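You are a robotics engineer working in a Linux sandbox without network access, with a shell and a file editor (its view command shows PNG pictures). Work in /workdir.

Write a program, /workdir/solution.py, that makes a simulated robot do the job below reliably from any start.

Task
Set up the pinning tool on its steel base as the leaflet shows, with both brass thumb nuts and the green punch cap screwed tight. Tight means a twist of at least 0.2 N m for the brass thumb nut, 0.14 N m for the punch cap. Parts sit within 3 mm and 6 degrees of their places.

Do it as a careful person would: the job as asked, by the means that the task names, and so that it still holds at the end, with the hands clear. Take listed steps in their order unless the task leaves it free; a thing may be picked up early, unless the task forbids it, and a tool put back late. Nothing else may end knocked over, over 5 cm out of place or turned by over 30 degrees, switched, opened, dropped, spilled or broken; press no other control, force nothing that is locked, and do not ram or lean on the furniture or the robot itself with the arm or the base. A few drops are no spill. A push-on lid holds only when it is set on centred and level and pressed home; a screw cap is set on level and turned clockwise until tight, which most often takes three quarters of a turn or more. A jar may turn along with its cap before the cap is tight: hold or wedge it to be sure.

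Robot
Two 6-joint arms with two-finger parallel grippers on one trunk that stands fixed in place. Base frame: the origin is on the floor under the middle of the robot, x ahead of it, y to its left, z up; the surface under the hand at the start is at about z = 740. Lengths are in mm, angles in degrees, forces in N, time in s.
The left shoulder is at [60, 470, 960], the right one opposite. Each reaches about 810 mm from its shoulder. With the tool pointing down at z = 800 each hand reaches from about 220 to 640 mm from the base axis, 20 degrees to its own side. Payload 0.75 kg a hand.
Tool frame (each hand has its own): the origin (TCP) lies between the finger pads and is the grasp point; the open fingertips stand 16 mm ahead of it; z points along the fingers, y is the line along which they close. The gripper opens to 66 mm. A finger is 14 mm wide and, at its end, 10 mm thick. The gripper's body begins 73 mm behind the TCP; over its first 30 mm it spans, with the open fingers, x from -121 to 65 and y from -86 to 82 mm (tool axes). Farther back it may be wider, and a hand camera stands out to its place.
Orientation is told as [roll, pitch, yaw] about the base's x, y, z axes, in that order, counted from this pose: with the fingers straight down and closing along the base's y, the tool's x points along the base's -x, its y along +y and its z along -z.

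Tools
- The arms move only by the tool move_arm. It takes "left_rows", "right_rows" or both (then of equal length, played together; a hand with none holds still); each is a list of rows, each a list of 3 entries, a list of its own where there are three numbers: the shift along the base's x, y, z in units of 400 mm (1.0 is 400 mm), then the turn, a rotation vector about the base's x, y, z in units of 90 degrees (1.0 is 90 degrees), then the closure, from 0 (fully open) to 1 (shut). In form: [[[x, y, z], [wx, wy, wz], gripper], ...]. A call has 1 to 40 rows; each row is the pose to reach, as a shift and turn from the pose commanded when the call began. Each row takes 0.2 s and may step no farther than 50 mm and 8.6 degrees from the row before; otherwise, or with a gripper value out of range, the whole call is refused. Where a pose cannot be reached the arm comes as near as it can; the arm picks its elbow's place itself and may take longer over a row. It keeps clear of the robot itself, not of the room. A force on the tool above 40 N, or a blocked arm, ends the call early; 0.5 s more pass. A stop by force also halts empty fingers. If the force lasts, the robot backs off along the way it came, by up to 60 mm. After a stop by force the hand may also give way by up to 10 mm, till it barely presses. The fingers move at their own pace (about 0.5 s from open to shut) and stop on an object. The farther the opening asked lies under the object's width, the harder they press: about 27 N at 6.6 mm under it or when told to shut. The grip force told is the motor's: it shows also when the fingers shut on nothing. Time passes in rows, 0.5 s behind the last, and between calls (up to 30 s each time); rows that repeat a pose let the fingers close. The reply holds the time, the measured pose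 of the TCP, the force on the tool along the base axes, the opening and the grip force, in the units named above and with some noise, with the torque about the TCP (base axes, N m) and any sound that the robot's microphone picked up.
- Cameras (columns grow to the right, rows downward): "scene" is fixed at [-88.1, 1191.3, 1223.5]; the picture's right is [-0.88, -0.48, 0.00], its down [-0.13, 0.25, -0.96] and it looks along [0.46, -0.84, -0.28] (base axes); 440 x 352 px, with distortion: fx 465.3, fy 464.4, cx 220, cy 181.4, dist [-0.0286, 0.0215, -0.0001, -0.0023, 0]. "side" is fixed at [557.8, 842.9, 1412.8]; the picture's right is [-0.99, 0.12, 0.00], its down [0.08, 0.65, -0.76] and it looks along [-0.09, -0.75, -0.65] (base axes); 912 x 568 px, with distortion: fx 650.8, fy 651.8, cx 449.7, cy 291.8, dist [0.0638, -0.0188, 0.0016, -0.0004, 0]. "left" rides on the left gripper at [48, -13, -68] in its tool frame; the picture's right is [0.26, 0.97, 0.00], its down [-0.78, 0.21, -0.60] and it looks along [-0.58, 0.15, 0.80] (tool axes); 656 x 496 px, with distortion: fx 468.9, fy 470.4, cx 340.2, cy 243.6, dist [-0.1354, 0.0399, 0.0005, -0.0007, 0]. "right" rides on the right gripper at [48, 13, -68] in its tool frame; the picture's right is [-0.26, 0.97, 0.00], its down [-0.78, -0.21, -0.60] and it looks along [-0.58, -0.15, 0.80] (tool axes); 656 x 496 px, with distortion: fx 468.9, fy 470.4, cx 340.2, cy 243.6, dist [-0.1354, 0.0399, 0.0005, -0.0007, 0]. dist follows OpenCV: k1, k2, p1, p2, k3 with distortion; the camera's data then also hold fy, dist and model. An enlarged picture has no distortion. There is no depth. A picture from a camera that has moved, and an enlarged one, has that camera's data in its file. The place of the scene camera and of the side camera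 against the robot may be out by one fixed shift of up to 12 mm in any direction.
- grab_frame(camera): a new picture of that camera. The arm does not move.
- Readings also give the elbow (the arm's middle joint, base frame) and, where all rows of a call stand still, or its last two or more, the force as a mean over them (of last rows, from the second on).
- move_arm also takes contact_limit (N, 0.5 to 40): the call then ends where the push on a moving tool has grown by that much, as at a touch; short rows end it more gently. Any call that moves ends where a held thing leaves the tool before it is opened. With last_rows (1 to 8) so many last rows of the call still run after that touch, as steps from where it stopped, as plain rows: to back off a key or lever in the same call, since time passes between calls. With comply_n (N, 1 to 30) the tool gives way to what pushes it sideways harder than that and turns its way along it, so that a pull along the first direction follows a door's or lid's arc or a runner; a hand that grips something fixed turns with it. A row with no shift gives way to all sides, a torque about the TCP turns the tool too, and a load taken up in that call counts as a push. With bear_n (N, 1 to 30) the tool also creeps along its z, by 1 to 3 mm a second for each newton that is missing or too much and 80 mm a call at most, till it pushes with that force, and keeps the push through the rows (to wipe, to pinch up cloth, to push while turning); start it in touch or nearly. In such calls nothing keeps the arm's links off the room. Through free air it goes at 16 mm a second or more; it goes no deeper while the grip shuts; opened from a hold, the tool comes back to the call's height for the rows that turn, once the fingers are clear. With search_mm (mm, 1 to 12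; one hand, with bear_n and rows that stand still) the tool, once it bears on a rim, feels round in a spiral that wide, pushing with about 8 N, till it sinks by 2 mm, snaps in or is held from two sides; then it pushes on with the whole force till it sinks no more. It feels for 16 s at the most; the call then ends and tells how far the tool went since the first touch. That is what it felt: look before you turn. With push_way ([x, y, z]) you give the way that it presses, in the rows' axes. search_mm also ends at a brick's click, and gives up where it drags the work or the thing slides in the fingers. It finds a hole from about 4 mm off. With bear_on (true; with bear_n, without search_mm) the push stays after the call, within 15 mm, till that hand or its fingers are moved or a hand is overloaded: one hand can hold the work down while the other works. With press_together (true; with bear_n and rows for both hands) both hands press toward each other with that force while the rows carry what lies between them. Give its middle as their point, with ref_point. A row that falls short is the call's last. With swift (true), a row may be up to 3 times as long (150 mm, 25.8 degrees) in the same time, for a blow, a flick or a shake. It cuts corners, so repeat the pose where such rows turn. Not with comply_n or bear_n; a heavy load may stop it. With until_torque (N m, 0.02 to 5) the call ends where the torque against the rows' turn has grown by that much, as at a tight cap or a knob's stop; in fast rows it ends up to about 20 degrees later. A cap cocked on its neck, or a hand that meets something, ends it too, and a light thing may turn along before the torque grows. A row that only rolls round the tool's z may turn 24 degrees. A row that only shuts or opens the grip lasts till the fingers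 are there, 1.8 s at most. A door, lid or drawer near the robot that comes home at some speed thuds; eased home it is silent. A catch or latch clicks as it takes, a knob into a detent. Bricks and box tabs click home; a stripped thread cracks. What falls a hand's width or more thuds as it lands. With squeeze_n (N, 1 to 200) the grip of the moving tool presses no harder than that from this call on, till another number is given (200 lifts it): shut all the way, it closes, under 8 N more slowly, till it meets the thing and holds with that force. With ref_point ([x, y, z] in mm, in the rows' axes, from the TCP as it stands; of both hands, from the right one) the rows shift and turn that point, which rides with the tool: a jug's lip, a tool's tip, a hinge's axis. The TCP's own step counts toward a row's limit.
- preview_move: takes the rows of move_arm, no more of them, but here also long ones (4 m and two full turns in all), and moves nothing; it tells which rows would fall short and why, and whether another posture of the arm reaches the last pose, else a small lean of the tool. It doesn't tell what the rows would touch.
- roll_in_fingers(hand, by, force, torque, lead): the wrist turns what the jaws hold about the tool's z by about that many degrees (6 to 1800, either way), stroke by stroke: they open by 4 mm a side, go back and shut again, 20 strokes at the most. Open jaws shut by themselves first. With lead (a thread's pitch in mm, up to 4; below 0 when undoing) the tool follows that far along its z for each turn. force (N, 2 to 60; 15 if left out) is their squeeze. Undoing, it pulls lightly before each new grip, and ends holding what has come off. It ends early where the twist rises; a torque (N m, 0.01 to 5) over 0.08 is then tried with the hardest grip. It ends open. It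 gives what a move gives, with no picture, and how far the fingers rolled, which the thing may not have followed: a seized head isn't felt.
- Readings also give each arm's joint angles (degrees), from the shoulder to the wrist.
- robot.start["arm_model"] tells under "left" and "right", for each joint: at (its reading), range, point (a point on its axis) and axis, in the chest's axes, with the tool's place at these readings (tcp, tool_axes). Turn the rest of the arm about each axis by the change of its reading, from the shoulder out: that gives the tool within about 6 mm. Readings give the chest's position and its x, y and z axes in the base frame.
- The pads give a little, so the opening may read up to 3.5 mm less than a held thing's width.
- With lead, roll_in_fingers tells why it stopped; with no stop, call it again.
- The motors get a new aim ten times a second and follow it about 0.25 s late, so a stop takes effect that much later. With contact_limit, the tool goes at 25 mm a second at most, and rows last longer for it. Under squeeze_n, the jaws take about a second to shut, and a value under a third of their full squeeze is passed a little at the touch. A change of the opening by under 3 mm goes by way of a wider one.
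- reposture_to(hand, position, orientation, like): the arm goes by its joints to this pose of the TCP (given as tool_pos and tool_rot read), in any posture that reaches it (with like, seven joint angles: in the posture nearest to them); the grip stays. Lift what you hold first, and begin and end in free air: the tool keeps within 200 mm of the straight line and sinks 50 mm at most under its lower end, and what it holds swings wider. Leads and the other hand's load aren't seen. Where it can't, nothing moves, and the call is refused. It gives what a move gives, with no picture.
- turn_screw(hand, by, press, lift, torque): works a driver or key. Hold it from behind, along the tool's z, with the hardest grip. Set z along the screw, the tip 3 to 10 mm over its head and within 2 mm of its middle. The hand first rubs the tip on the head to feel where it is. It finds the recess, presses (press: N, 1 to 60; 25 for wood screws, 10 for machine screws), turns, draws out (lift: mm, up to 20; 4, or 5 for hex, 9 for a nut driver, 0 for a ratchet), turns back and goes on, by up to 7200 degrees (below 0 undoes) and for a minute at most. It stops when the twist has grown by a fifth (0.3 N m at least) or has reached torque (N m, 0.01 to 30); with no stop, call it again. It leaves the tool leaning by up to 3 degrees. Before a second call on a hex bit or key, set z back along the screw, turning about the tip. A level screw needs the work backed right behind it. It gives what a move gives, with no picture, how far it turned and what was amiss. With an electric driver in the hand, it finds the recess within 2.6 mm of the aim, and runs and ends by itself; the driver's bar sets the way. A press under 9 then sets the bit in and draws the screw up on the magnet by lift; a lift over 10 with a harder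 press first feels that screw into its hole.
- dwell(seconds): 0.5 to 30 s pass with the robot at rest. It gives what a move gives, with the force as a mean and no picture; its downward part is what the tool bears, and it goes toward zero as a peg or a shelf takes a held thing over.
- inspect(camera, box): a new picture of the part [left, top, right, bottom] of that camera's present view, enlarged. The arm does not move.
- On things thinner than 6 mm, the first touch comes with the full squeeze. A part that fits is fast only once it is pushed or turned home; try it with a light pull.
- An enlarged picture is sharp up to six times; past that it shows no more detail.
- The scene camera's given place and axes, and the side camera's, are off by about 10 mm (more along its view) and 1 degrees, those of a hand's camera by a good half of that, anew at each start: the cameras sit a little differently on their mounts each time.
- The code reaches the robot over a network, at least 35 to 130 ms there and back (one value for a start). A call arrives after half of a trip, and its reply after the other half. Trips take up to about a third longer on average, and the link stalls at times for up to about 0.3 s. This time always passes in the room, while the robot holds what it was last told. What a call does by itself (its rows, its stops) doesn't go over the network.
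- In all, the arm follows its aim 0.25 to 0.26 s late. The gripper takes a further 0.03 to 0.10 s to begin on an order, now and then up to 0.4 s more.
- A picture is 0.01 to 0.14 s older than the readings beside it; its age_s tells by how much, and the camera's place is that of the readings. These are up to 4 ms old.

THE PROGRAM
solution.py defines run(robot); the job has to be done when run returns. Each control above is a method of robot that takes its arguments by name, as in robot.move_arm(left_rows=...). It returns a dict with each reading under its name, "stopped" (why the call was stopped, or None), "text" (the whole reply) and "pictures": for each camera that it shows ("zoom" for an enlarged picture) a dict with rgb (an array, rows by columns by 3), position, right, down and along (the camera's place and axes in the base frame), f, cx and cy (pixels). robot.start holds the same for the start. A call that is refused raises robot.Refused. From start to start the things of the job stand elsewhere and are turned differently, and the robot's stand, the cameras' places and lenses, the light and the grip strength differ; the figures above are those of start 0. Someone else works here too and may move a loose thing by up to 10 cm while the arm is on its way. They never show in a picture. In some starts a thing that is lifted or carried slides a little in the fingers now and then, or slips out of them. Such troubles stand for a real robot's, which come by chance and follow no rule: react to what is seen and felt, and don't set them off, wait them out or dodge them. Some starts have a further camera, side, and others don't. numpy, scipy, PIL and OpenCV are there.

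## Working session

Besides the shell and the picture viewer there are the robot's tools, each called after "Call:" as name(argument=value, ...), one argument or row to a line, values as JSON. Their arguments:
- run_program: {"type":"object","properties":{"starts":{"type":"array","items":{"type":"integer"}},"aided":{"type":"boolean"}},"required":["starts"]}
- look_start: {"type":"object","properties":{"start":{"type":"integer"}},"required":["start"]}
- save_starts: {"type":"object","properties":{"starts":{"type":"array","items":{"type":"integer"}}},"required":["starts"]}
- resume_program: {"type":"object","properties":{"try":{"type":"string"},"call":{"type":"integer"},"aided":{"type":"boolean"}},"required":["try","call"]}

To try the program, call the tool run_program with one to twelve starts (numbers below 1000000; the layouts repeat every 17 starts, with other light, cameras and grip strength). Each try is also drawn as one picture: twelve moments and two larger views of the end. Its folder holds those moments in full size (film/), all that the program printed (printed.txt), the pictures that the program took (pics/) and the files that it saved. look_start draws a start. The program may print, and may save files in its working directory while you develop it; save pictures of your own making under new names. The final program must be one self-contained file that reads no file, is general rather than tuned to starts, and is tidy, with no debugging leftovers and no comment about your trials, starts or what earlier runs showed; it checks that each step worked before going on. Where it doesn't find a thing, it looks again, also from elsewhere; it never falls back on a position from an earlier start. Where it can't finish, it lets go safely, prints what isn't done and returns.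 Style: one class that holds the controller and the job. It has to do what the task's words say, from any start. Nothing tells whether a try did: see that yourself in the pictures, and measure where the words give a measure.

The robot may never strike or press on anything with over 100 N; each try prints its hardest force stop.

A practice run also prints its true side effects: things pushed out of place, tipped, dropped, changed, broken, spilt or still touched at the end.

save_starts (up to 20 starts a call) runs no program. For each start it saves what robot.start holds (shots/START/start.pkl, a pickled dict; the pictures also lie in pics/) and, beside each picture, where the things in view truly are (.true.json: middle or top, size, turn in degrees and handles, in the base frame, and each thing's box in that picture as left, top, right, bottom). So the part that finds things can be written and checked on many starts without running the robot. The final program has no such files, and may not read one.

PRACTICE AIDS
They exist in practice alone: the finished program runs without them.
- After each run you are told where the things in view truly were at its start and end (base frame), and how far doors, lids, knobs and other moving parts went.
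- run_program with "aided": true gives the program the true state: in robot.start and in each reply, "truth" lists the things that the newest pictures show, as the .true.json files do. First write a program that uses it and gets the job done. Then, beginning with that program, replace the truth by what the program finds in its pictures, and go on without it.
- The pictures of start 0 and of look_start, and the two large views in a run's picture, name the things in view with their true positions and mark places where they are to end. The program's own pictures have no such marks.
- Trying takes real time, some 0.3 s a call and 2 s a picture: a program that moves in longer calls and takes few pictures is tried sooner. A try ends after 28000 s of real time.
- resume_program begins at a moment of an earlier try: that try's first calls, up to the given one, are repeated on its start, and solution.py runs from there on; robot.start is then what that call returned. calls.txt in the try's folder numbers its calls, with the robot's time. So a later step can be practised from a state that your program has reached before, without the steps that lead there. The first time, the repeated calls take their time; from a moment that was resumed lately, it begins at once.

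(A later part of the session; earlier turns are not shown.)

```bash
cd /workdir; cat src/f_move.py src/g_plan.py
```

```text
    # ------------------------------------------------------------ moving

    @staticmethod
    def tool_reading(reply, hand):
        roll, pitch, yaw = reply[hand + "_tool_rot"]
        return pose(reply[hand + "_tool_pos"]) @ spin(Z, yaw) @ spin(Y, pitch) @ spin(X, roll) @ DOWN

    @staticmethod
    def mirrored(hand, entry):
        x, y, z, yaw, lean = entry
        side = 1 if hand == "left" else -1
        return pointing_down([x, side * y, z], side * yaw, lean)

    def note(self, reply):
        for hand, arm in self.arms.items():
            arm.q, arm.width = inverse(hand, self.tool_reading(reply, hand)), reply[hand + "_width"]
            arm.angles, arm.force = reply[hand + "_joint angles"], np.array(reply[hand + "_ft_force"])
        return reply

    def holding_command(self, hand, q, force=0):
        """The joint commands at which the arm rests at these readings and bears down with this force."""
        return q + self.arms[hand].bias + (SAG - force) * self.point_rates(hand, q, 0 * Z)[0][2] / STIFFNESS

    def play(self, hand, commands, **options):
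        """Sends joint commands as rows, in as many calls as they need; ends at a stop."""
        arm, tools = self.arms[hand], [forward(hand, q) for q in commands]
        done = 0
        while done < len(commands):
            origin, rows = forward(hand, arm.command), []
            for T in tools[done:done + 40]:
                turn = unrot(T[:3, :3] @ origin[:3, :3].T) / (90 * DEG)
                if norm(turn) > 1.7:
                    break
                rows.append([((T[:3, 3] - origin[:3, 3]) / 400).tolist(), turn.tolist(), float(arm.closure)])
            done += len(rows)
            reply = self.note(self.robot.move_arm(**{hand + "_rows": rows}, **options))
            arm.command = commands[done - 1]
            if "out of reach" in reply["text"]:
                reply["stopped"] = "a pose is out of reach"
            if reply["stopped"]:
                self.log("stopped", reply["stopped"])
                arm.command, arm.aim, arm.synced = self.holding_command(hand, arm.q), arm.q, False
                break
        return reply

    def glide(self, hand, a, b, pace):
        """Joint commands from a to b, easing in and out, with rows of at most pace mm."""
        b = np.clip(b, -JOINT_STOP, JOINT_STOP)
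        tools = [forward(hand, q) for q in np.linspace(a, b, 7)]
        steps = np.array([untwist(inv(T) @ U) for T, U in zip(tools, tools[1:])])
        rows = 6 * max(norm(steps[:, :3]).max() / pace, norm(steps[:, 3:]).max() / (7.5 * DEG))
        count = int(rows) + (3 if rows > 1.5 else 1)
        shares = np.minimum(np.minimum(np.arange(count) + 1, count - np.arange(count)), 2)
        return list(a + np.outer(np.cumsum(shares) / shares.sum(), b - a))

    def drive(self, hand, aims, pace=35, force=0, **options):
        """Moves through joint readings, leading each joint by its sag and by the dead band of its friction."""
        arm = self.arms[hand]
        commands, here = [arm.command], arm.q
        for aim in np.clip(aims, -JOINT_STOP, JOINT_STOP):
            moving = np.abs(aim - here) > 0.01 * DEG
            lead = np.sign(aim - here) * SLACK
            command = np.where(moving, self.holding_command(hand, aim, force) + lead, commands[-1])
            commands += self.glide(hand, commands[-1], command, pace)
            here = aim
        arm.aim, arm.parked = here, False
        reply = self.play(hand, commands[1:], **options)
        if reply["stopped"] and not options:
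            raise Trouble(f"the {hand} arm was stopped: {reply['stopped']}")
        return reply

    def learn(self, hand, gain=0.3):
        """After a move through free air, takes part of what the joints fell short into the next commands."""
        arm = self.arms[hand]
        short = norm(forward(hand, arm.aim)[:3, 3] - forward(hand, arm.q)[:3, 3])
        if short > 5 and norm(arm.force * [1, 1, arm.force[2] > 0]) > 12:
            self.bear(hand, 0)
            raise Trouble(f"the {hand} hand has met something")
        arm.bias = np.clip(arm.bias + gain * (arm.aim - arm.q), -3 * DEG, 3 * DEG)

    def bear(self, hand, force):
        """Stays where the tool is and bears down with this force."""
        arm = self.arms[hand]
        return self.play(hand, self.glide(hand, arm.command, self.holding_command(hand, arm.q, force), 6))

    def set_fingers(self, hand, opening, rows=3):
        """Opens or shuts the fingers, with the arm leaning neither way."""
        arm = self.arms[hand]
        arm.closure = np.clip(1 - opening / OPEN, 0, 1)
        command = np.r_[self.holding_command(hand, arm.q)[:3], arm.command[3:]]
        self.play(hand, self.glide(hand, arm.command, command, 20) + [command] * (rows - 1))
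        return arm.width

    def slide(self, hand, T, pace=15):
        """Moves the tool on a straight line to a pose nearby."""
        start = self.tool(hand)
        shift, turn = T[:3, 3] - start[:3, 3], unrot(start[:3, :3].T @ T[:3, :3])
        count = int(norm(shift) / 25) + 1
        self.drive(hand, [self.joints_for(hand, pose(shift * k / count) @ start @ pose(turn=turn * k / count))
                          for k in range(1, count + 1)], pace)

    def steer(self, hand, T, tolerance, point=(0, 0, 0), tries=4):
        """Brings a point of the tool to where it is at the pose T; wrist joints that are nearly right stay still."""
        arm, point = self.arms[hand], np.array([point], float)
        for attempt in range(tries + 1):
            aim = self.joints_for(hand, T)
            still = np.abs(aim - arm.q) < np.radians([0, 0, 0, 1, 1, 0.6])
            error = norm(apply(T, point) - apply(self.tool(hand), point))[0]
            if attempt == tries or (error < tolerance and still[3:].all()):
                break
            aim[3:] = np.where(still[3:], arm.q[3:], aim[3:])
            for _ in range(2):
                rates, now = self.point_rates(hand, aim, point)
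                aim[:3] += np.linalg.solve(rates[:, :3], apply(T, point)[0] - now)
            self.drive(hand, [aim], 12)
            self.learn(hand)
        self.log("steer", attempt, error)
        return error

    def point_rates(self, hand, q, point):
        """How a point of the tool moves with each joint, and where it is."""
        arm = self.arms[hand]
        tool, points, axes = chain(hand, q + arm.offset + arm.wander)
        place = apply(tool, np.reshape(point, (1, 3)))[0]
        return np.cross(axes, place - points).T, place

    def align(self, hand, T, point, tolerance=0.7, tries=4):
        """Trims the sideways place of a point of the tool with the waist and the wrist's pitch alone."""
        arm, goal = self.arms[hand], apply(T, np.array([point], float))[0]
        for attempt in range(tries + 1):
            rates, now = self.point_rates(hand, arm.q, point)
            error = (goal - now)[:2]
            self.log("  align", attempt, error, now[2] - goal[2])
            if attempt == tries or norm(error) < tolerance + 0.1 * attempt:
                break
            rates = rates[:2, [0, 4]]
            change = np.linalg.lstsq(rates, error, rcond=None)[0]
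            aim = arm.q.copy()
            aim[[0, 4]] += np.clip(change, -2 * DEG, 2 * DEG) * (np.abs(change) * norm(rates.T) > 0.6 * tolerance)
            self.drive(hand, [aim], 12)
            self.learn(hand, 0.4)
        return norm(error)

    # ------------------------------------------------------------ keeping clear

    @contextmanager
    def counting_on(self, obstacles):
        """For a while, keeps clear also of things that may be there or are yet to come."""
        self.planned = obstacles
        try:
            yield
        finally:
            self.planned = []

    def clearance(self, tools, balls, apart=(), on_table=0):
        """For a stack of tool poses, the least gap to the table and to the things; some balls may go near the table."""
        points = apply(tools, balls[:, :3])
        gaps = (points[..., 2] - self.table - balls[:, 3])[:, on_table:].min(1)
        low, high = points.min(1) - 70, points.max(1) + 70
        for thing in [*self.known(), *self.planned, BODY]:
            middle = middle_of(thing.form, thing.pose)
            near = norm(middle - np.clip(middle, low, high)) < thing.form.radius
            if near.any() and not thing.holder and all(thing is not other for other in apart):
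                local = apply(inv(thing.pose), points[near])
                gaps[near] = np.minimum(gaps[near], (distance(thing.form.solids, local) - balls[:, 3]).min(1))
        return gaps

    def route_margin(self, hand, corners, balls):
        """How much more room than needed a path through these joint readings has; less is needed near its ends."""
        path = np.vstack([np.linspace(a, b, int(np.abs(b - a).max() / (2.5 * DEG)) + 3)
                          for a, b in zip(corners, corners[1:])])
        tools = np.array([self.tool(hand, q) for q in path])
        gaps = self.clearance(tools, balls)
        needed = np.full(len(path), 20.0)
        for end in (0, -1):
            needed = np.minimum(needed, gaps[end] - 2 + 0.25 * norm(tools[:, :3, 3] - tools[end, :3, 3]))
        return (gaps - needed).min()

    def travel(self, hand, T, opening=None):
        """Takes the tool to a pose by the lowest of a few routes that is clear."""
        arm = self.arms[hand]
        for other in HANDS:
            if other != hand:
                self.park(other)
        if not arm.synced:
            self.reposture(hand, arm.command)
        if opening is not None:
            arm.closure = 1 - opening / OPEN
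        balls = hand_balls(hand, max(arm.width, opening or 0))
        if arm.held:
            part = part_balls(arm.held.form)
            balls = np.vstack([balls, np.c_[apply(arm.held.pose, part[:, :3]), part[:, 3]]])
        ends, best = (self.tool(hand), T), (-np.inf, None)
        for lift, tuck in product((0, 25, 50, 80, 120, 170), (0, 40, 100)):
            height, corners = max(end[2, 3] for end in ends) + lift, [arm.q]
            for end in ends if lift + tuck else ():
                inward = (SHOULDER[hand] - end[:3, 3]) * [1, 1, 0]
                q = self.joints_for(hand, pose(inward / norm(inward) * tuck + (height - end[2, 3]) * Z) @ end)
                corners.append(np.clip(q, JOINT_LOW - 4 * DEG, JOINT_HIGH + 4 * DEG))
            corners.append(self.joints_for(hand, T))
            best = max(best, (self.route_margin(hand, corners, balls), corners), key=lambda entry: entry[0])
            if best[0] >= 0:
                break
        self.log("travel", hand, T[:3, 3], lift, tuck, best[0])
        if best[0] < -8:
            raise Trouble(f"no clear way for the {hand} hand")
        self.drive(hand, best[1][1:], 28 if arm.held else 40)
        self.learn(hand)

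    def park(self, hand):
        arm = self.arms[hand]
        if not arm.parked:
            others = [other for other in self.arms.values() if other is not arm]
            was, others[0].parked = others[0].parked, True
            self.travel(hand, self.mirrored(hand, PARK))
            arm.parked, others[0].parked = True, was

    def reposture(self, hand, command):
        """Gives the arm its pose outright, so that its command is known again after a stop."""
        arm, T = self.arms[hand], forward(hand, command)
        R = (T @ DOWN)[:3, :3]
        angles = np.degrees([np.arctan2(R[2, 1], R[2, 2]), -np.arcsin(R[2, 0]), np.arctan2(R[1, 0], R[0, 0])])
        self.note(self.robot.reposture_to(hand=hand, position=T[:3, 3].tolist(), orientation=angles.tolist(),
                                          like=list(arm.angles)))
        arm.command, arm.synced = command, True

    def start_arms(self):
        for hand, arm in self.arms.items():
            self.reposture(hand, inverse(hand, self.mirrored(hand, PARK)))
            arm.parked = True

    # ------------------------------------------------------------ choosing grips

    def pose_costs(self, hand, tools, opening, thing, standoff=False):
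        """How ill each of an array of working poses suits an arm; infinite where it cannot be taken."""
        q, balls = self.joints_for(hand, tools), hand_balls(hand, opening)
        costs = np.full(tools.shape[:-2], np.inf)
        fits = within_limits(q) & within_limits(self.joints_for(hand, raised(tools, 30)), 3 * DEG)
        if standoff:
            fits &= within_limits(self.joints_for(hand, tools @ pose(-STANDOFF * Z)), 2 * DEG)
        if fits.any():
            q, gaps = np.degrees(q[fits]), self.clearance(tools[fits], balls, [thing], on_table=12)
            if standoff:
                gaps = np.minimum(gaps, self.clearance(tools[fits] @ pose(-STANDOFF * Z), balls, [thing]) - 2)
            costs[fits] = ((np.maximum(58 - q[:, 2], 0) / 11) ** 2 + (np.maximum(q[:, 1] - 62, 0) / 4) ** 2
                           + (q[:, 3] / 30) ** 2 + (q[:, 5] / 120) ** 4
                           + np.where(gaps > 0.5, 12 * np.exp(-gaps / 4), np.inf))
        for T in self.arms[hand].mishaps:
            aside, turned = norm((tools - T)[..., :2, 3]), norm(norm((tools - T)[..., :3, :3]))
            costs += 4 * np.exp(-(aside / 40) ** 2 - (turned / 0.6) ** 2)
        return costs

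    def grip_poses(self, kind, T, point, axis, dip):
        """The tool poses that hold a part lying at T, in rows that differ only by its symmetry; and each row's lean."""
        place, leaning = apply(T, np.array([point], float))[0], []
        if axis is None and abs(T[2, 2]) > 0.97:
            ways = np.array([[rot(yaw * DEG * Z) @ Y for yaw in range(0, 360, 6)]])
        else:
            way = np.cross(Z, T[:3, 2]) / norm(T[:2, 2]) if axis is None else T[:3, :3] @ axis
            ways = np.array([[way], [-way]])[:2 if abs(way[2]) < 0.6 else 0]
        ways = ways if SHAPES[kind].round else ways.reshape(-1, 1, 3)[::1 if len(ways) > 1 else 3]
        level = np.cross(ways, Z) / norm(ways[..., :2])[..., None]
        frames = np.tile(pose(place), (*ways.shape[:2], 1, 1))
        frames[..., :3, :3] = np.stack([level, ways, np.cross(level, ways)], -1)
        dip = min(dip, place[2] - apply(T, SHAPES[kind].edges[:, :3])[:, 2].min() - 1.5)
        for lean in LEANS:
            pads = apply(pointing_down(0 * Z, 0, lean), PAD)
            low = pads[:, 2].min()
            contact = np.average(pads, 0, np.exp(-((pads[:, 2] - low - dip) / 2.5) ** 2))
            leaning.append(pointing_down([-contact[0], 0, -low - dip], 0, lean))
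        tools = frames @ np.array(leaning)[:, None, None]
        return tools.reshape(-1, ways.shape[1], 4, 4), np.repeat(LEANS, len(ways))

    def picks(self, thing, T, cramped=False):
        """The ways to take a part lying at T, the cheapest first; with both ends alike, either may become its top."""
        options, flips = [], [UPRIGHT]
        if thing.kind in REVERSIBLE and T[2, 2] < 0.5:
            flips.append(pose(2 * thing.form.middle) @ spin(Y, 180))
        grips = GRIPS[thing.kind] + SPARE_GRIPS.get(thing.kind, []) * cramped
        for flip, (point, axis, width, dip, penalty) in product(flips, grips):
            tools, leans = self.grip_poses(thing.kind, T @ flip, point, axis, dip)
            opening = min(width + (7 if cramped else 14), OPEN)
            for hand in HANDS:
                costs = self.pose_costs(hand, tools, opening, thing, standoff=True)
                options += [Record(hand=hand, flip=flip, grip=inv(T @ flip) @ row[own.argmin()], point=np.array(point),
                                   axis=axis, width=width, opening=opening, cost=own.min() + penalty + (lean / 18) ** 2)
                            for row, own, lean in zip(tools, costs, leans) if np.isfinite(own.min())]
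        return sorted(options, key=lambda option: option.cost)

    def goal_costs(self, thing, option, goals):
        """The cost of putting a part, held in this way, at each of the goal poses."""
        return self.pose_costs(option.hand, goals @ option.grip, option.width + RELEASE, thing)

    def plan_carry(self, thing, T, goals, limit=np.inf, memo=None):
        """The cheapest way to take a part from T to one of the goal poses with a single grip."""
        best, memo = Record(total=np.inf), {} if memo is None else memo
        for option in self.picks(thing, T):
            if option.cost < min(best.total, limit):
                key = (option.hand, *option.grip[2 if thing.form.round else slice(3)].round(2).ravel())
                if key not in memo:
                    memo[key] = self.goal_costs(thing, option, goals).min()
                option.total, option.stage = option.cost + memo[key], None
                best = min(best, option, key=lambda entry: entry.total)
        return best

    def free_spots(self, thing):
        """Places on the bare mat where a part can be set down, those nearest to both arms first."""
        grid = np.mgrid[260:640:20, -300:500:20].reshape(2, -1).T
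        reach = max(thing.form.radius, 40)
        ring = np.array([reach * share * rot(angle * DEG * Z)[:2, 0] for share in (0.5, 1) for angle in range(0, 360, 30)])
        bare = self.mat_seen(self.views, (grid[:, None] + ring).reshape(-1, 2))[0].reshape(len(grid), -1)
        spots = np.array([pose([*place, self.table]) for place in grid])
        free = (bare.mean(1) > 0.9) & (self.clearance(spots, np.array([[0, 0, 10, reach], [0, 0, 100, 0]]), [thing], 1) > 4)
        chosen = []
        for spot in sorted(spots[free], key=lambda T: max(norm(T[:3, 3] - shoulder) for shoulder in SHOULDER.values())):
            if all(norm(spot[:3, 3] - other[:3, 3]) > 55 for other in chosen):
                chosen.append(spot)
        return chosen

    def free_places(self, thing, rests):
        """Poses in which a part can be set down on the bare mat."""
        lies = [spin(Z, yaw) @ rest for rest in rests
                for yaw in range(0, 360, 360 if thing.form.round and rest[2, 2] > 0.9 else 30)]
        return np.reshape([spot @ lie for spot in self.free_spots(thing) for lie in lies], (-1, 4, 4))

    def plan_relay(self, thing, options, goals, limit=np.inf):
        """The cheapest first carry to a spot on the mat from which the goal is reached with a second grip."""
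        first, *others = RESTS[thing.kind][:2]
        places = self.free_places(thing, [first] + [rest for rest in others if rest[2, 2] > thing.pose[2, 2] - 0.5])
        best, options = Record(total=limit), options[:10] + options[10::len(options) // 20 + 1]
        if not len(places) or not options:
            return Record(total=np.inf)
        stages = places[:, None] @ SYMMETRIES[thing.kind]
        costs = np.array([option.cost + self.goal_costs(thing, option, stages) for option in options])
        firsts, memo = costs.min((0, 2)), {}
        for number, index in enumerate(np.argsort(firsts)):
            if firsts[index] < best.total and (number < 40 or best.total == limit):
                total = firsts[index]
                total += self.plan_carry(thing, places[index], goals, best.total - total, memo).total
                if total < best.total:
                    which, turn = np.unravel_index(costs[:, index].argmin(), costs[:, index].shape)
                    best = Record(**{**vars(options[which]), "total": total, "stage": stages[index, turn]})
        return best if best.total < limit else Record(total=np.inf)

    def plan_shift(self, thing, options):
        """The cheapest carry that takes a part, much as it lies, to an easier spot on the mat."""
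        best = Record(total=np.inf)
        for option in options[:10] + options[10::len(options) // 20 + 1]:
            upward = (thing.pose @ option.flip @ SYMMETRIES[thing.kind])[:, 2, :3]
            rest = max(RESTS[thing.kind], key=lambda rest: (upward @ rest[2, :3]).max())
            stages = (self.free_places(thing, [rest])[:144, None] @ SYMMETRIES[thing.kind]).reshape(-1, 4, 4)
            costs = option.cost + self.goal_costs(thing, option, stages) + np.linspace(0, 5, len(stages))
            if len(stages) and costs.min() < best.total:
                best = Record(**{**vars(option), "total": costs.min(), "stage": stages[costs.argmin()]})
        return best

    def plan(self, thing, goals):
        """The next carry on a part's way to its goal: with one grip, or by way of the mat where that is easier."""
        best, options = self.plan_carry(thing, thing.pose, goals), self.picks(thing, thing.pose)
        if best.total > 15:
            best = min(best, self.plan_relay(thing, options, goals, best.total - 7), key=lambda entry: entry.total)
        if not np.isfinite(best.total):
            homes = self.free_places(thing, RESTS[thing.kind][:1])[::3]
            best = self.plan_relay(thing, options, (homes[:, None] @ SYMMETRIES[thing.kind]).reshape(-1, 4, 4))
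        if not np.isfinite(best.total):
            best = self.plan_shift(thing, options or self.picks(thing, thing.pose, cramped=True))
        return best

    def plan_clearing(self, thing):
        """A loose part that is in the way of taking this one, and the carry that takes it off."""
        for other in sorted(self.known(), key=lambda other: norm(other.pose[:3, 3] - thing.pose[:3, 3]))[1:6]:
            if other.kind in GRIPS and not other.placed:
                T, other.pose = other.pose, None
                freed, other.pose = self.picks(thing, thing.pose, cramped=True), T
                option = self.plan_shift(other, self.picks(other, T) if freed else [])
                if np.isfinite(option.total):
                    return other, option
        thing.doubted = True
        raise Trouble(f"the {thing.name} is out of reach")

    def plan_early_move(self, thing):
        """A carry to the mat for a part that the half-built tool would wall in, or None."""
        now, frames, coming = self.picks(thing, thing.pose), {"base": self.of("base")[0].pose}, []
        for step in STEPS:
            frames[step.kind] = frames[step.support] @ pose(step.place)
            if step.kind == thing.kind:
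                break
            coming.append(Record(form=SHAPES[step.kind], pose=frames[step.kind], holder=None))
        with self.counting_on(coming):
            later, plan = self.picks(thing, thing.pose), None
            if now and (not later or later[0].cost > now[0].cost + 7):
                plan = self.plan_relay(thing, now, raised(frames[step.kind], step.release) @ SYMMETRIES[step.kind])
        return plan if plan and np.isfinite(plan.total) else None

    def plan_strokes(self, thing, seat):
        """The hand and the tool's poses, 6 degrees apart, of the best clockwise stroke on a seated nut or cap."""
        screw, best = SCREWS[thing.kind], Record(cost=np.inf)
        tools, leans = self.grip_poses(thing.kind, seat, screw.point, None, screw.dip)
        tools[leans == 0, :, :2, 3] = seat[:2, 3]
        tools, lean_costs = np.tile(tools[:, ::-1], (1, 2, 1, 1)), (leans / 14) ** 2 + 2 * (leans != 0)
        for hand in HANDS:
            costs = self.pose_costs(hand, tools, screw.opening, thing) + lean_costs[:, None]
            for count in (26, 21, 16, 11, 8):
                worst = np.lib.stride_tricks.sliding_window_view(costs, count, 1).max(2) + 200 / count
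                row, first = np.unravel_index(worst.argmin(), worst.shape)
                if worst.min() < best.cost:
                    best = Record(cost=worst.min(), hand=hand, grips=inv(seat) @ tools[row, first:first + count])
        return best
```

```bash
cd /workdir; cat src/h_work.py
```

```text
    # ------------------------------------------------------------ taking and setting down

    def look(self, hand, thing, *doubts, slides=()):
        """Takes a picture and refines the estimate; tells whether the thing is where it is thought to be."""
        sinking = -own_axes(self.place_of(thing))[:, 2]
        doubts = [(0 * sinking, doubt) for doubt in doubts] + [(slide * sinking, doubts[0]) for slide in slides]
        self.absorb(self.take_view(hand), {thing.name: doubts})
        self.log("look", {other.name: round(other.score, 2) for other in self.known() if other.score})
        return thing.score > GOOD_FIT

    def look_at_loose(self, hand, thing):
        own = own_axes(thing.pose)
        return self.look(hand, thing, own @ spread(4, 0.1, 0.3, 6) @ own.T, own @ spread(6, 2, 2, 14) @ own.T)

    def look_at_held(self, thing):
        return self.look(thing.holder, thing, self.in_fingers(thing, [2.5, 0.1, 2.5], [1, 6, 1]),
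                         self.in_fingers(thing, [5, 0.1, 5], [3, 16, 3]),
                         slides=np.arange(6, min(thing.form.radius, 25), 6))

    def look_at_work(self, thing):
        """Makes sure that the held part is in the fingers and that the base has stayed in its place."""
        if not self.look_at_held(thing):
            raise Trouble(f"the {thing.name} is not seen in the fingers")
        if self.of("base")[0].doubted:
            raise Trouble("the base is not where it was")

    @staticmethod
    def in_fingers(thing, shifts, turns):
        """Covariance of a held part's pose for shifts and turns (degrees) along the tool's axes, about the pads."""
        own = adjoint(inv(thing.pose) @ pose(9 * Z))
        return own @ np.diag(np.r_[shifts, np.radians(turns)] ** 2) @ own.T

    def take_hold(self, hand, thing, option):
        """Makes the part ride with the tool; the shut fingers have centred and squared it."""
        held = inv(self.tool(hand)) @ thing.pose
        point, across = apply(held, option.point[None])[0], held[:3, :3] @ option.grip[:3, 1]
        if option.axis is None:
            across = Y - held[:3, 2] * held[1, 2]
        held = pose(point * [1, 0, 1], np.cross(across / norm(across), Y)) @ pose(-point) @ held
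        thing.pose, thing.holder, self.arms[hand].held = held, hand, thing
        self.derive(thing, held, 0, self.in_fingers(thing, [0.7, 0.25, 0.6], [0.7, 1.2, 0.7]))

    def close_on(self, hand, thing, T, width, tolerance):
        """Brings the open fingers round a part and shuts them."""
        opening = self.arms[hand].width
        self.slide(hand, T)
        self.learn(hand)
        self.steer(hand, T, tolerance, 10 * Z)
        gripped = self.set_fingers(hand, 0, rows=5)
        self.log("gripped", thing.name, gripped, width)
        if not -4.5 < gripped - width < 2:
            self.let_go(hand, opening)
            raise Trouble(f"the fingers did not close on the {thing.name}")

    def approach(self, thing, option):
        """Looks at a part from near by and grips it."""
        hand = option.hand
        self.travel(hand, thing.pose @ option.grip @ pose(-STANDOFF * Z), option.opening)
        for near in (False, True):
            if near:
                T = thing.pose @ option.grip @ pose(-16 * Z)
                self.slide(hand, T)
                self.learn(hand)
                self.steer(hand, T, 2, 10 * Z)
            if not self.look_at_loose(hand, thing):
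                thing.doubted = True
                raise Trouble(f"the {thing.name} is not where it was")
        self.close_on(hand, thing, thing.pose @ option.grip, option.width, 1.2)

    def fetch(self, thing, option):
        """Grips a part and lifts it."""
        hand = option.hand
        self.set_down(thing, thing.pose @ option.flip, spread(0, 0, 0, 0), thing)
        self.approach(thing, option)
        thing.taken = Record(**{**vars(option), "stage": thing.pose})
        self.take_hold(hand, thing, option)
        self.slide(hand, raised(self.tool(hand), 34 if thing.kind == "pillar" else 24), pace=10)
        self.learn(hand)

    def let_go(self, hand, opening):
        """Opens the fingers and lifts the hand clear."""
        arm = self.arms[hand]
        if arm.held:
            thing, T = arm.held, self.place_of(arm.held)
            thing.holder = arm.held = None
            self.set_down(thing, T, spread(0.7, 0.7, 1, 1))
        self.set_fingers(hand, opening)
        self.slide(hand, raised(self.tool(hand), 30))
        self.learn(hand)

    def lower(self, thing, goal, force, stride):
        """Feeds a held part straight down to a position, pushing harder where it sticks; gives what is left to go."""
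        hand, push = thing.holder, 0
        arm, end = self.arms[hand], pose(goal[:3, 3] - self.place_of(thing)[:3, 3]) @ self.tool(hand)
        left = self.place_of(thing)[2, 3] - goal[2, 3]
        while left > 1 + push / 6 and push <= force:
            step = min(left, stride)
            aim = self.joints_for(hand, raised(end, left - step))
            aim[[0, 3, 5]] = np.where(np.abs(aim - arm.q) < np.radians([0.15, 0, 0, 0.4, 0, 0.4]), arm.q, aim)[[0, 3, 5]]
            reply = self.drive(hand, [aim], 4 + push, push)
            before, left = left, self.place_of(thing)[2, 3] - goal[2, 3]
            self.log("  lower", push, left, (self.place_of(thing) - goal)[:2, 3], reply[hand + "_ft_force"])
            push += 3 * (before - left < 0.35 * step)
        return left

    def hover(self, thing, goal, height):
        """The tool's pose that holds the part at this height over a goal pose."""
        return raised(goal, height) @ inv(thing.pose)

    def stage(self, thing, option):
        """Sets the held part down on the mat."""
        hand = thing.holder
        self.travel(hand, self.hover(thing, option.stage, 28))
        self.steer(hand, self.hover(thing, option.stage, 12 if self.look_at_held(thing) else 28), 3)
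        self.lower(thing, raised(option.stage, -2), 0, 6)
        self.bear(hand, 0)
        place = self.place_of(thing)[:3, 3] - option.stage[:3, 3]
        self.let_go(hand, option.opening)
        self.set_down(thing, pose(place * [1, 1, 0]) @ option.stage, spread(1, 0.1, 0.1, 2))

    # ------------------------------------------------------------ fitting

    def seat_of(self, step):
        """Where a step's part is to go; springs and bar are aimed at the tops of the pillars as they stand."""
        T = self.of(step.support)[0].pose @ pose(step.place)
        if step.kind in ("spring", "bar"):
            tops = sorted((apply(pillar.pose, 85 * Z[None])[0] for pillar in self.of("pillar")),
                          key=lambda top: (top - T[:3, 3]) @ T[:3, 0])
            if step.kind == "spring":
                T[:2, 3] = tops[int(step.place[0] > 0)][:2]
            else:
                way = tops[1] - tops[0]
                T = pose([*np.mean(tops, 0)[:2], T[2, 3]], np.arctan2(way[1], way[0]) * Z)
        return T

    def engage(self, thing, step, turn):
        """Brings the held part over its pin or hole and feels it in; tells whether it went all the way down."""
        hand = thing.holder
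        self.look_at_work(thing)
        for height in (13, 4):
            T = self.hover(thing, self.seat_of(step) @ turn, step.entries[0] + height)
            self.slide(hand, T, pace=8)
            self.learn(hand)
            self.steer(hand, T, 2.5, thing.pose[:3, 3], 2)
        self.look_at_work(thing)
        seat = self.seat_of(step) @ turn
        for entry in step.entries:
            self.align(hand, self.hover(thing, seat, entry + 4), thing.pose[:3, 3])
            self.log("seat", seat[:3, 3], "part", untwist(inv(seat) @ self.place_of(thing)) * [1, 1, 1, 57, 57, 57])
            if self.lower(thing, raised(seat, max(entry - 6, step.release)), 6, 5) > 3:
                return False
        return self.lower(thing, raised(seat, step.release - 0.5), 9, 12) < 3.5

    def misplacement(self, thing, step):
        """How far a part is from its place: sideways, upward, and in degrees."""
        seat = self.of(step.support)[0].pose @ pose(step.place)
        errors = np.array([untwist(inv(seat @ turn) @ thing.pose) for turn in SYMMETRIES[step.kind]])
        error = errors[norm(errors[:, 3:]).argmin()]
        return norm(error[:2]), error[2], norm(error[3:5] if thing.form.round else error[3:]) / DEG

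    def insert(self, thing, step, option):
        """Fits the held part, lets go of it and checks by sight that it sits in its place."""
        hand, support, option.grip = thing.holder, self.of(step.support)[0], inv(thing.pose)
        turns = SYMMETRIES[step.kind]
        turn = turns[self.goal_costs(thing, option, raised(self.seat_of(step), step.release) @ turns).argmin()]
        self.travel(hand, self.hover(thing, self.seat_of(step) @ turn, step.entries[0] + 24))
        attempts = 0
        while not self.engage(thing, step, turn):
            attempts += 1
            self.slide(hand, raised(self.tool(hand), self.seat_of(step)[2, 3] + step.entries[0] + 18
                                    - self.place_of(thing)[2, 3]), pace=8)
            self.learn(hand)
            self.jog()
            if attempts == 4:
                raise Trouble(f"the {thing.name} does not go in")
        self.bear(hand, 0)
        held, rest = inv(support.pose) @ self.place_of(thing), step.release * (step.kind in SCREWS)
        self.log("seated", thing.name, held[:3, 3])
        self.let_go(hand, option.width + RELEASE)
        seat = raised(support.pose @ pose(step.place), rest) @ spin(Z, np.arctan2(held[1, 0], held[0, 0]) / DEG)
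        self.set_down(thing, seat, spread(0.5, 0.7, 0.7, 2), support)
        thing.placed = step
        self.check_place(hand, thing)

    def sits(self, thing, step):
        """Whether a part is in its place; a nut or cap may still stand on the top of its thread."""
        aside, above, degrees = self.misplacement(thing, step)
        return aside < 3 and degrees < 5.5 and -3 < above < 2.8 + step.release * (step.kind in SCREWS)

    def check_place(self, hand, thing):
        """Makes sure by sight, if need be from elsewhere too, that a part sits in its place."""
        support = self.of(thing.placed.support)[0]
        place = inv(support.pose) @ thing.pose
        stations = self.stations(middle_of(thing.form, thing.pose), thing.form.radius)[:2]
        self.jog()
        while not (self.look(hand, thing, spread(0.5, 6, 2, 4), spread(4, 6, 12, 10)) and self.sits(thing, thing.placed)):
            self.log("unsure", thing.name, thing.score > GOOD_FIT, *self.misplacement(thing, thing.placed))
            if not stations:
                thing.placed, thing.doubted = None, thing.score < GOOD_FIT
                raise Trouble(f"the {thing.name} does not sit in its place")
            self.set_down(thing, support.pose @ place, spread(0.5, 0.7, 0.7, 2), support)
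            hand = stations[0].hand
            self.travel(hand, stations.pop(0).tool, OPEN)
        self.log("placed", thing.name, thing.score > GOOD_FIT, *self.misplacement(thing, thing.placed))
        return hand

    def sweep(self, hand, tools, **options):
        """Moves each joint by as much as it changes along these poses of the tool."""
        joints = self.joints_for(hand, tools)
        return self.drive(hand, self.arms[hand].q + joints[1:] - joints[0], **options)

    def twist_felt(self, hand, reply):
        return -np.dot(reply[hand + "_wrist_torque"], self.tool_reading(reply, hand)[:3, 2])

    def wring(self, hand, tools, enough):
        """Turns on in small steps till the wrist feels enough twist; gives the most that it felt."""
        most = 0
        for step in range(min(len(tools) - 1, 14)):
            most = max(most, self.twist_felt(hand, self.sweep(hand, tools[step:step + 2], until_torque=1)))
            self.log("  wring", step, most, self.arms[hand].width)
            if most > enough:
                break
        return most

    def reach_for_screw(self, thing, step, height, end=0):
        """Takes a hand over a nut or cap, at the start or the end of a stroke; gives the hand and the stroke."""
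        plan = self.plan_strokes(thing, self.seat_of(step))
        if not np.isfinite(plan.cost):
            raise Trouble(f"the {thing.name} cannot be turned from any side")
        self.travel(plan.hand, raised(self.seat_of(step), height + 25) @ plan.grips[end], SCREWS[thing.kind].opening)
        self.look(plan.hand, thing, spread(0.5, 3, 2, 4))
        return plan.hand, plan.grips

    def tighten(self, thing, step):
        """Turns a nut or cap that stands on its thread, stroke by stroke, till it has taken the twist asked for."""
        screw, support = SCREWS[thing.kind], self.of(step.support)[0]
        height = np.clip(self.misplacement(thing, step)[1], 0, 10)
        hand, grips = self.reach_for_screw(thing, step, height)
        frictions, twists, snug = [0.07], [0], False
        for stroke in range(650 // len(grips)):
            heights = np.linspace(height, max(height - len(grips) / 30, 0), len(grips))
            tools = np.array([raised(self.seat_of(step), z) @ grip for z, grip in zip(heights, grips)])
            self.close_on(hand, thing, tools[0], screw.width, 2.2)
            before = inv(self.seat_of(step)) @ self.tool(hand) @ inv(grips[0])  # DEV
            if snug:
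                friction = np.median(frictions)
                twists.append(self.wring(hand, tools, 1.4 * screw.tight + friction) - friction)
                snug = twists[-1] > 0.5 * screw.tight
            else:
                reply = self.sweep(hand, tools, until_torque=0.8 * screw.tight)
                snug = bool(reply["stopped"])
                frictions += [] if snug else [self.twist_felt(hand, reply)]
            self.log("stroke", stroke, height, before[:3, 3], frictions[-1], twists)
            self.set_fingers(hand, screw.opening, rows=2)
            if max(twists) > 1.3 * screw.tight or sum(twist > 0.5 * screw.tight for twist in twists) > 3:
                break
            height, done = heights[-1], norm(self.joints_for(hand, tools) - self.arms[hand].q).argmin()
            self.drive(hand, self.joints_for(hand, raised(self.seat_of(step), height + 8) @ grips[done::-1]))
            self.learn(hand)
            if stroke % 5 == 4:
                self.jog()
                self.set_down(thing, raised(self.seat_of(step), height), spread(0.4, 2, 0.7, 2), support)
                self.look(hand, thing, spread(0.5, 3, 2, 4))
                self.log("progress", self.misplacement(thing, step))
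        self.let_go(hand, screw.opening)
        self.set_down(thing, self.seat_of(step), spread(0.4, 1, 0.7, 2), support)
        self.log("tightened", thing.name, twists)
        hand = self.check_place(hand, thing)
        if max(twists) < screw.tight or self.misplacement(thing, step)[1] > 2.8:
            raise Trouble(f"the {thing.name} is not tight")
        return hand

    def check_clamp(self, hand, nut):
        """If the clamp under a tight nut has swung, slackens the nut and turns the clamp back into line."""
        clamp = min(self.of("clamp"), key=lambda clamp: norm(clamp.pose[:3, 3] - nut.pose[:3, 3]))
        self.look(hand, clamp, spread(0.4, 0.2, 0.5, 5), spread(0.4, 0.2, 0.5, 15))
        self.log("clamp", clamp.score, self.misplacement(clamp, clamp.placed))
        if self.misplacement(clamp, clamp.placed)[2] < 4:
            return
        hand, grips = self.reach_for_screw(nut, nut.placed, 0, -1)
        tools, screw = self.seat_of(nut.placed) @ grips[::-1], SCREWS["nut"]
        self.close_on(hand, nut, tools[0], screw.width, 2.2)
        self.sweep(hand, tools)
        self.let_go(hand, screw.opening)
        for option in [option for option in self.picks(clamp, clamp.pose) if option.axis is X][:1]:
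            self.approach(clamp, option)
            seat = min(self.seat_of(clamp.placed) @ SYMMETRIES["clamp"], key=lambda T: norm(T[:3, 0] - clamp.pose[:3, 0]))
            self.sweep(option.hand, np.array([clamp.pose, seat]) @ option.grip)
            self.let_go(option.hand, option.opening)
            self.set_down(clamp, seat, spread(0.5, 0.3, 0.5, 3), self.of("base")[0])
        raise Trouble(f"the {clamp.name} had swung")

    # ------------------------------------------------------------ the job

    def recover(self):
        """After a mishap: notes what a hand has lost, puts back what it still holds, and doubts a base near by."""
        base = self.of("base")[0]
        for hand, arm in self.arms.items():
            thing = arm.held
            arm.mishaps.append(self.tool(hand))
            base.doubted |= bool(thing) and norm(self.place_of(thing)[:3, 3] - base.pose[:3, 3]) < 130
            if thing and self.set_fingers(hand, 0) < thing.taken.width - 6:
                here, there = self.place_of(thing)[:2, 3], thing.taken.stage[:2, 3]
                thing.whereabouts = np.r_[here + (there - here) * 60 / max(norm(there - here), 120), self.table]
                thing.pose = thing.holder = arm.held = None
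            if self.tool(hand)[2, 3] < self.table + 150:
                self.slide(hand, raised(self.tool(hand), 30))
            if arm.held:
                self.stage(thing, thing.taken)

    def persist(self, action, *arguments):
        """Carries out an action, trying again after each of a few mishaps."""
        for attempt in range(PATIENCE):
            try:
                return action(*arguments)
            except Trouble as trouble:
                self.log("TROUBLE", trouble)
                for _ in range(3):
                    with suppress(Trouble):
                        self.recover()
                        break
                if attempt == PATIENCE - 1 or any(arm.held for arm in self.arms.values()):
                    raise

    def check_base(self):
        """Looks at a base that may have been moved, and if need be finds it anew with all that is on it."""
        base = self.of("base")[0]
        self.jog()
        for station in self.stations(middle_of(base.form, base.pose), base.form.radius)[:2]:
            self.travel(station.hand, station.tool, OPEN)
            if self.look(station.hand, base) and base.score > 0.65:
                return
        riders, last = [(thing, inv(base.pose) @ thing.pose) for thing in self.things if thing.placed], base.pose
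        self.search(base)
        if base.pose is None:
            base.pose, base.doubted = last, True
            raise Trouble("the base is not found")
        for thing, place in riders:
            self.set_down(thing, base.pose @ place, spread(0.3, 0.3, 0.5, 1), base)

    def search_lost(self, kind):
        """Looks again for the things that were not where they should be, and for those of this kind not yet found."""
        if self.of("base")[0].doubted:
            self.check_base()
        for thing in self.things:
            if thing.kind in GRIPS and not thing.placed and (thing.kind == kind if thing.pose is None else thing.doubted):
                self.search(thing)

    def place_part(self, step):
        """Brings a loose part of the step's kind to its place, by way of the mat if need be."""
        for _ in range(5):
            self.search_lost(step.kind)
            goals = raised(self.seat_of(step), step.release) @ SYMMETRIES[step.kind]
            loose = [thing for thing in self.of(step.kind) if not thing.placed and thing.pose is not None]
            if not loose:
                raise Trouble(f"the {step.kind} is not found")
            for thing in loose:
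                if self.sits(thing, step):
                    thing.placed = step
                    return
            thing = min(loose, key=lambda thing: self.plan_carry(thing, thing.pose, goals).total)
            option = self.plan(thing, goals)
            if not np.isfinite(option.total):
                thing, option = self.plan_clearing(thing)
            self.log("plan", thing.name, option.hand, option.total, option.stage is not None, np.degrees(self.joints_for(option.hand, thing.pose @ option.flip @ option.grip)))
            self.fetch(thing, option)
            if option.stage is None:
                return self.insert(thing, step, option)
            self.stage(thing, option)
        raise Trouble(f"the {step.kind} cannot be brought to its place")

    def do_step(self, step):
        if not any(thing.placed is step for thing in self.things):
            self.place_part(step)
        thing = next(thing for thing in self.things if thing.placed is step)
        if step.kind in SCREWS:
            hand = self.tighten(thing, step)
            if step.kind == "nut":
                self.check_clamp(hand, thing)

    def move_early(self, thing):
        """Moves a part to a free spot if the half-built tool would wall it in."""
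        self.search_lost(thing.kind)
        option = thing.pose is not None and self.plan_early_move(thing)
        if option:
            self.log("early", thing.name, option.hand, option.total, option.stage[:2, 3])
            self.fetch(thing, option)
            self.stage(thing, option)

    def withdraw(self):
        """Sets down anything still held, if need be just where it is, and takes both hands away from the work."""
        for hand, arm in self.arms.items():
            if arm.held:
                self.lower(arm.held, pose([*self.place_of(arm.held)[:2, 3], self.table]), 0, 8)
                self.let_go(hand, arm.held.taken.opening)
        for hand in HANDS:
            self.park(hand)

    def run(self):
        steps = list(STEPS)
        try:
            self.start_arms()
            self.persist(self.survey)
            for thing in self.things:
                if thing.kind in GRIPS:
                    self.persist(self.move_early, thing)
            while steps:
                self.persist(self.do_step, steps[0])
                steps.pop(0)
        except (Trouble, self.robot.Refused) as trouble:
            print(f"Stopped: {trouble}. Not done: {', '.join(step.kind for step in steps)}.")
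        try:
            self.persist(self.withdraw)
        except (Trouble, self.robot.Refused) as trouble:
            print(f"The hands are not clear: {trouble}.")


def run(robot):
    PinningToolJob(robot).run()
```

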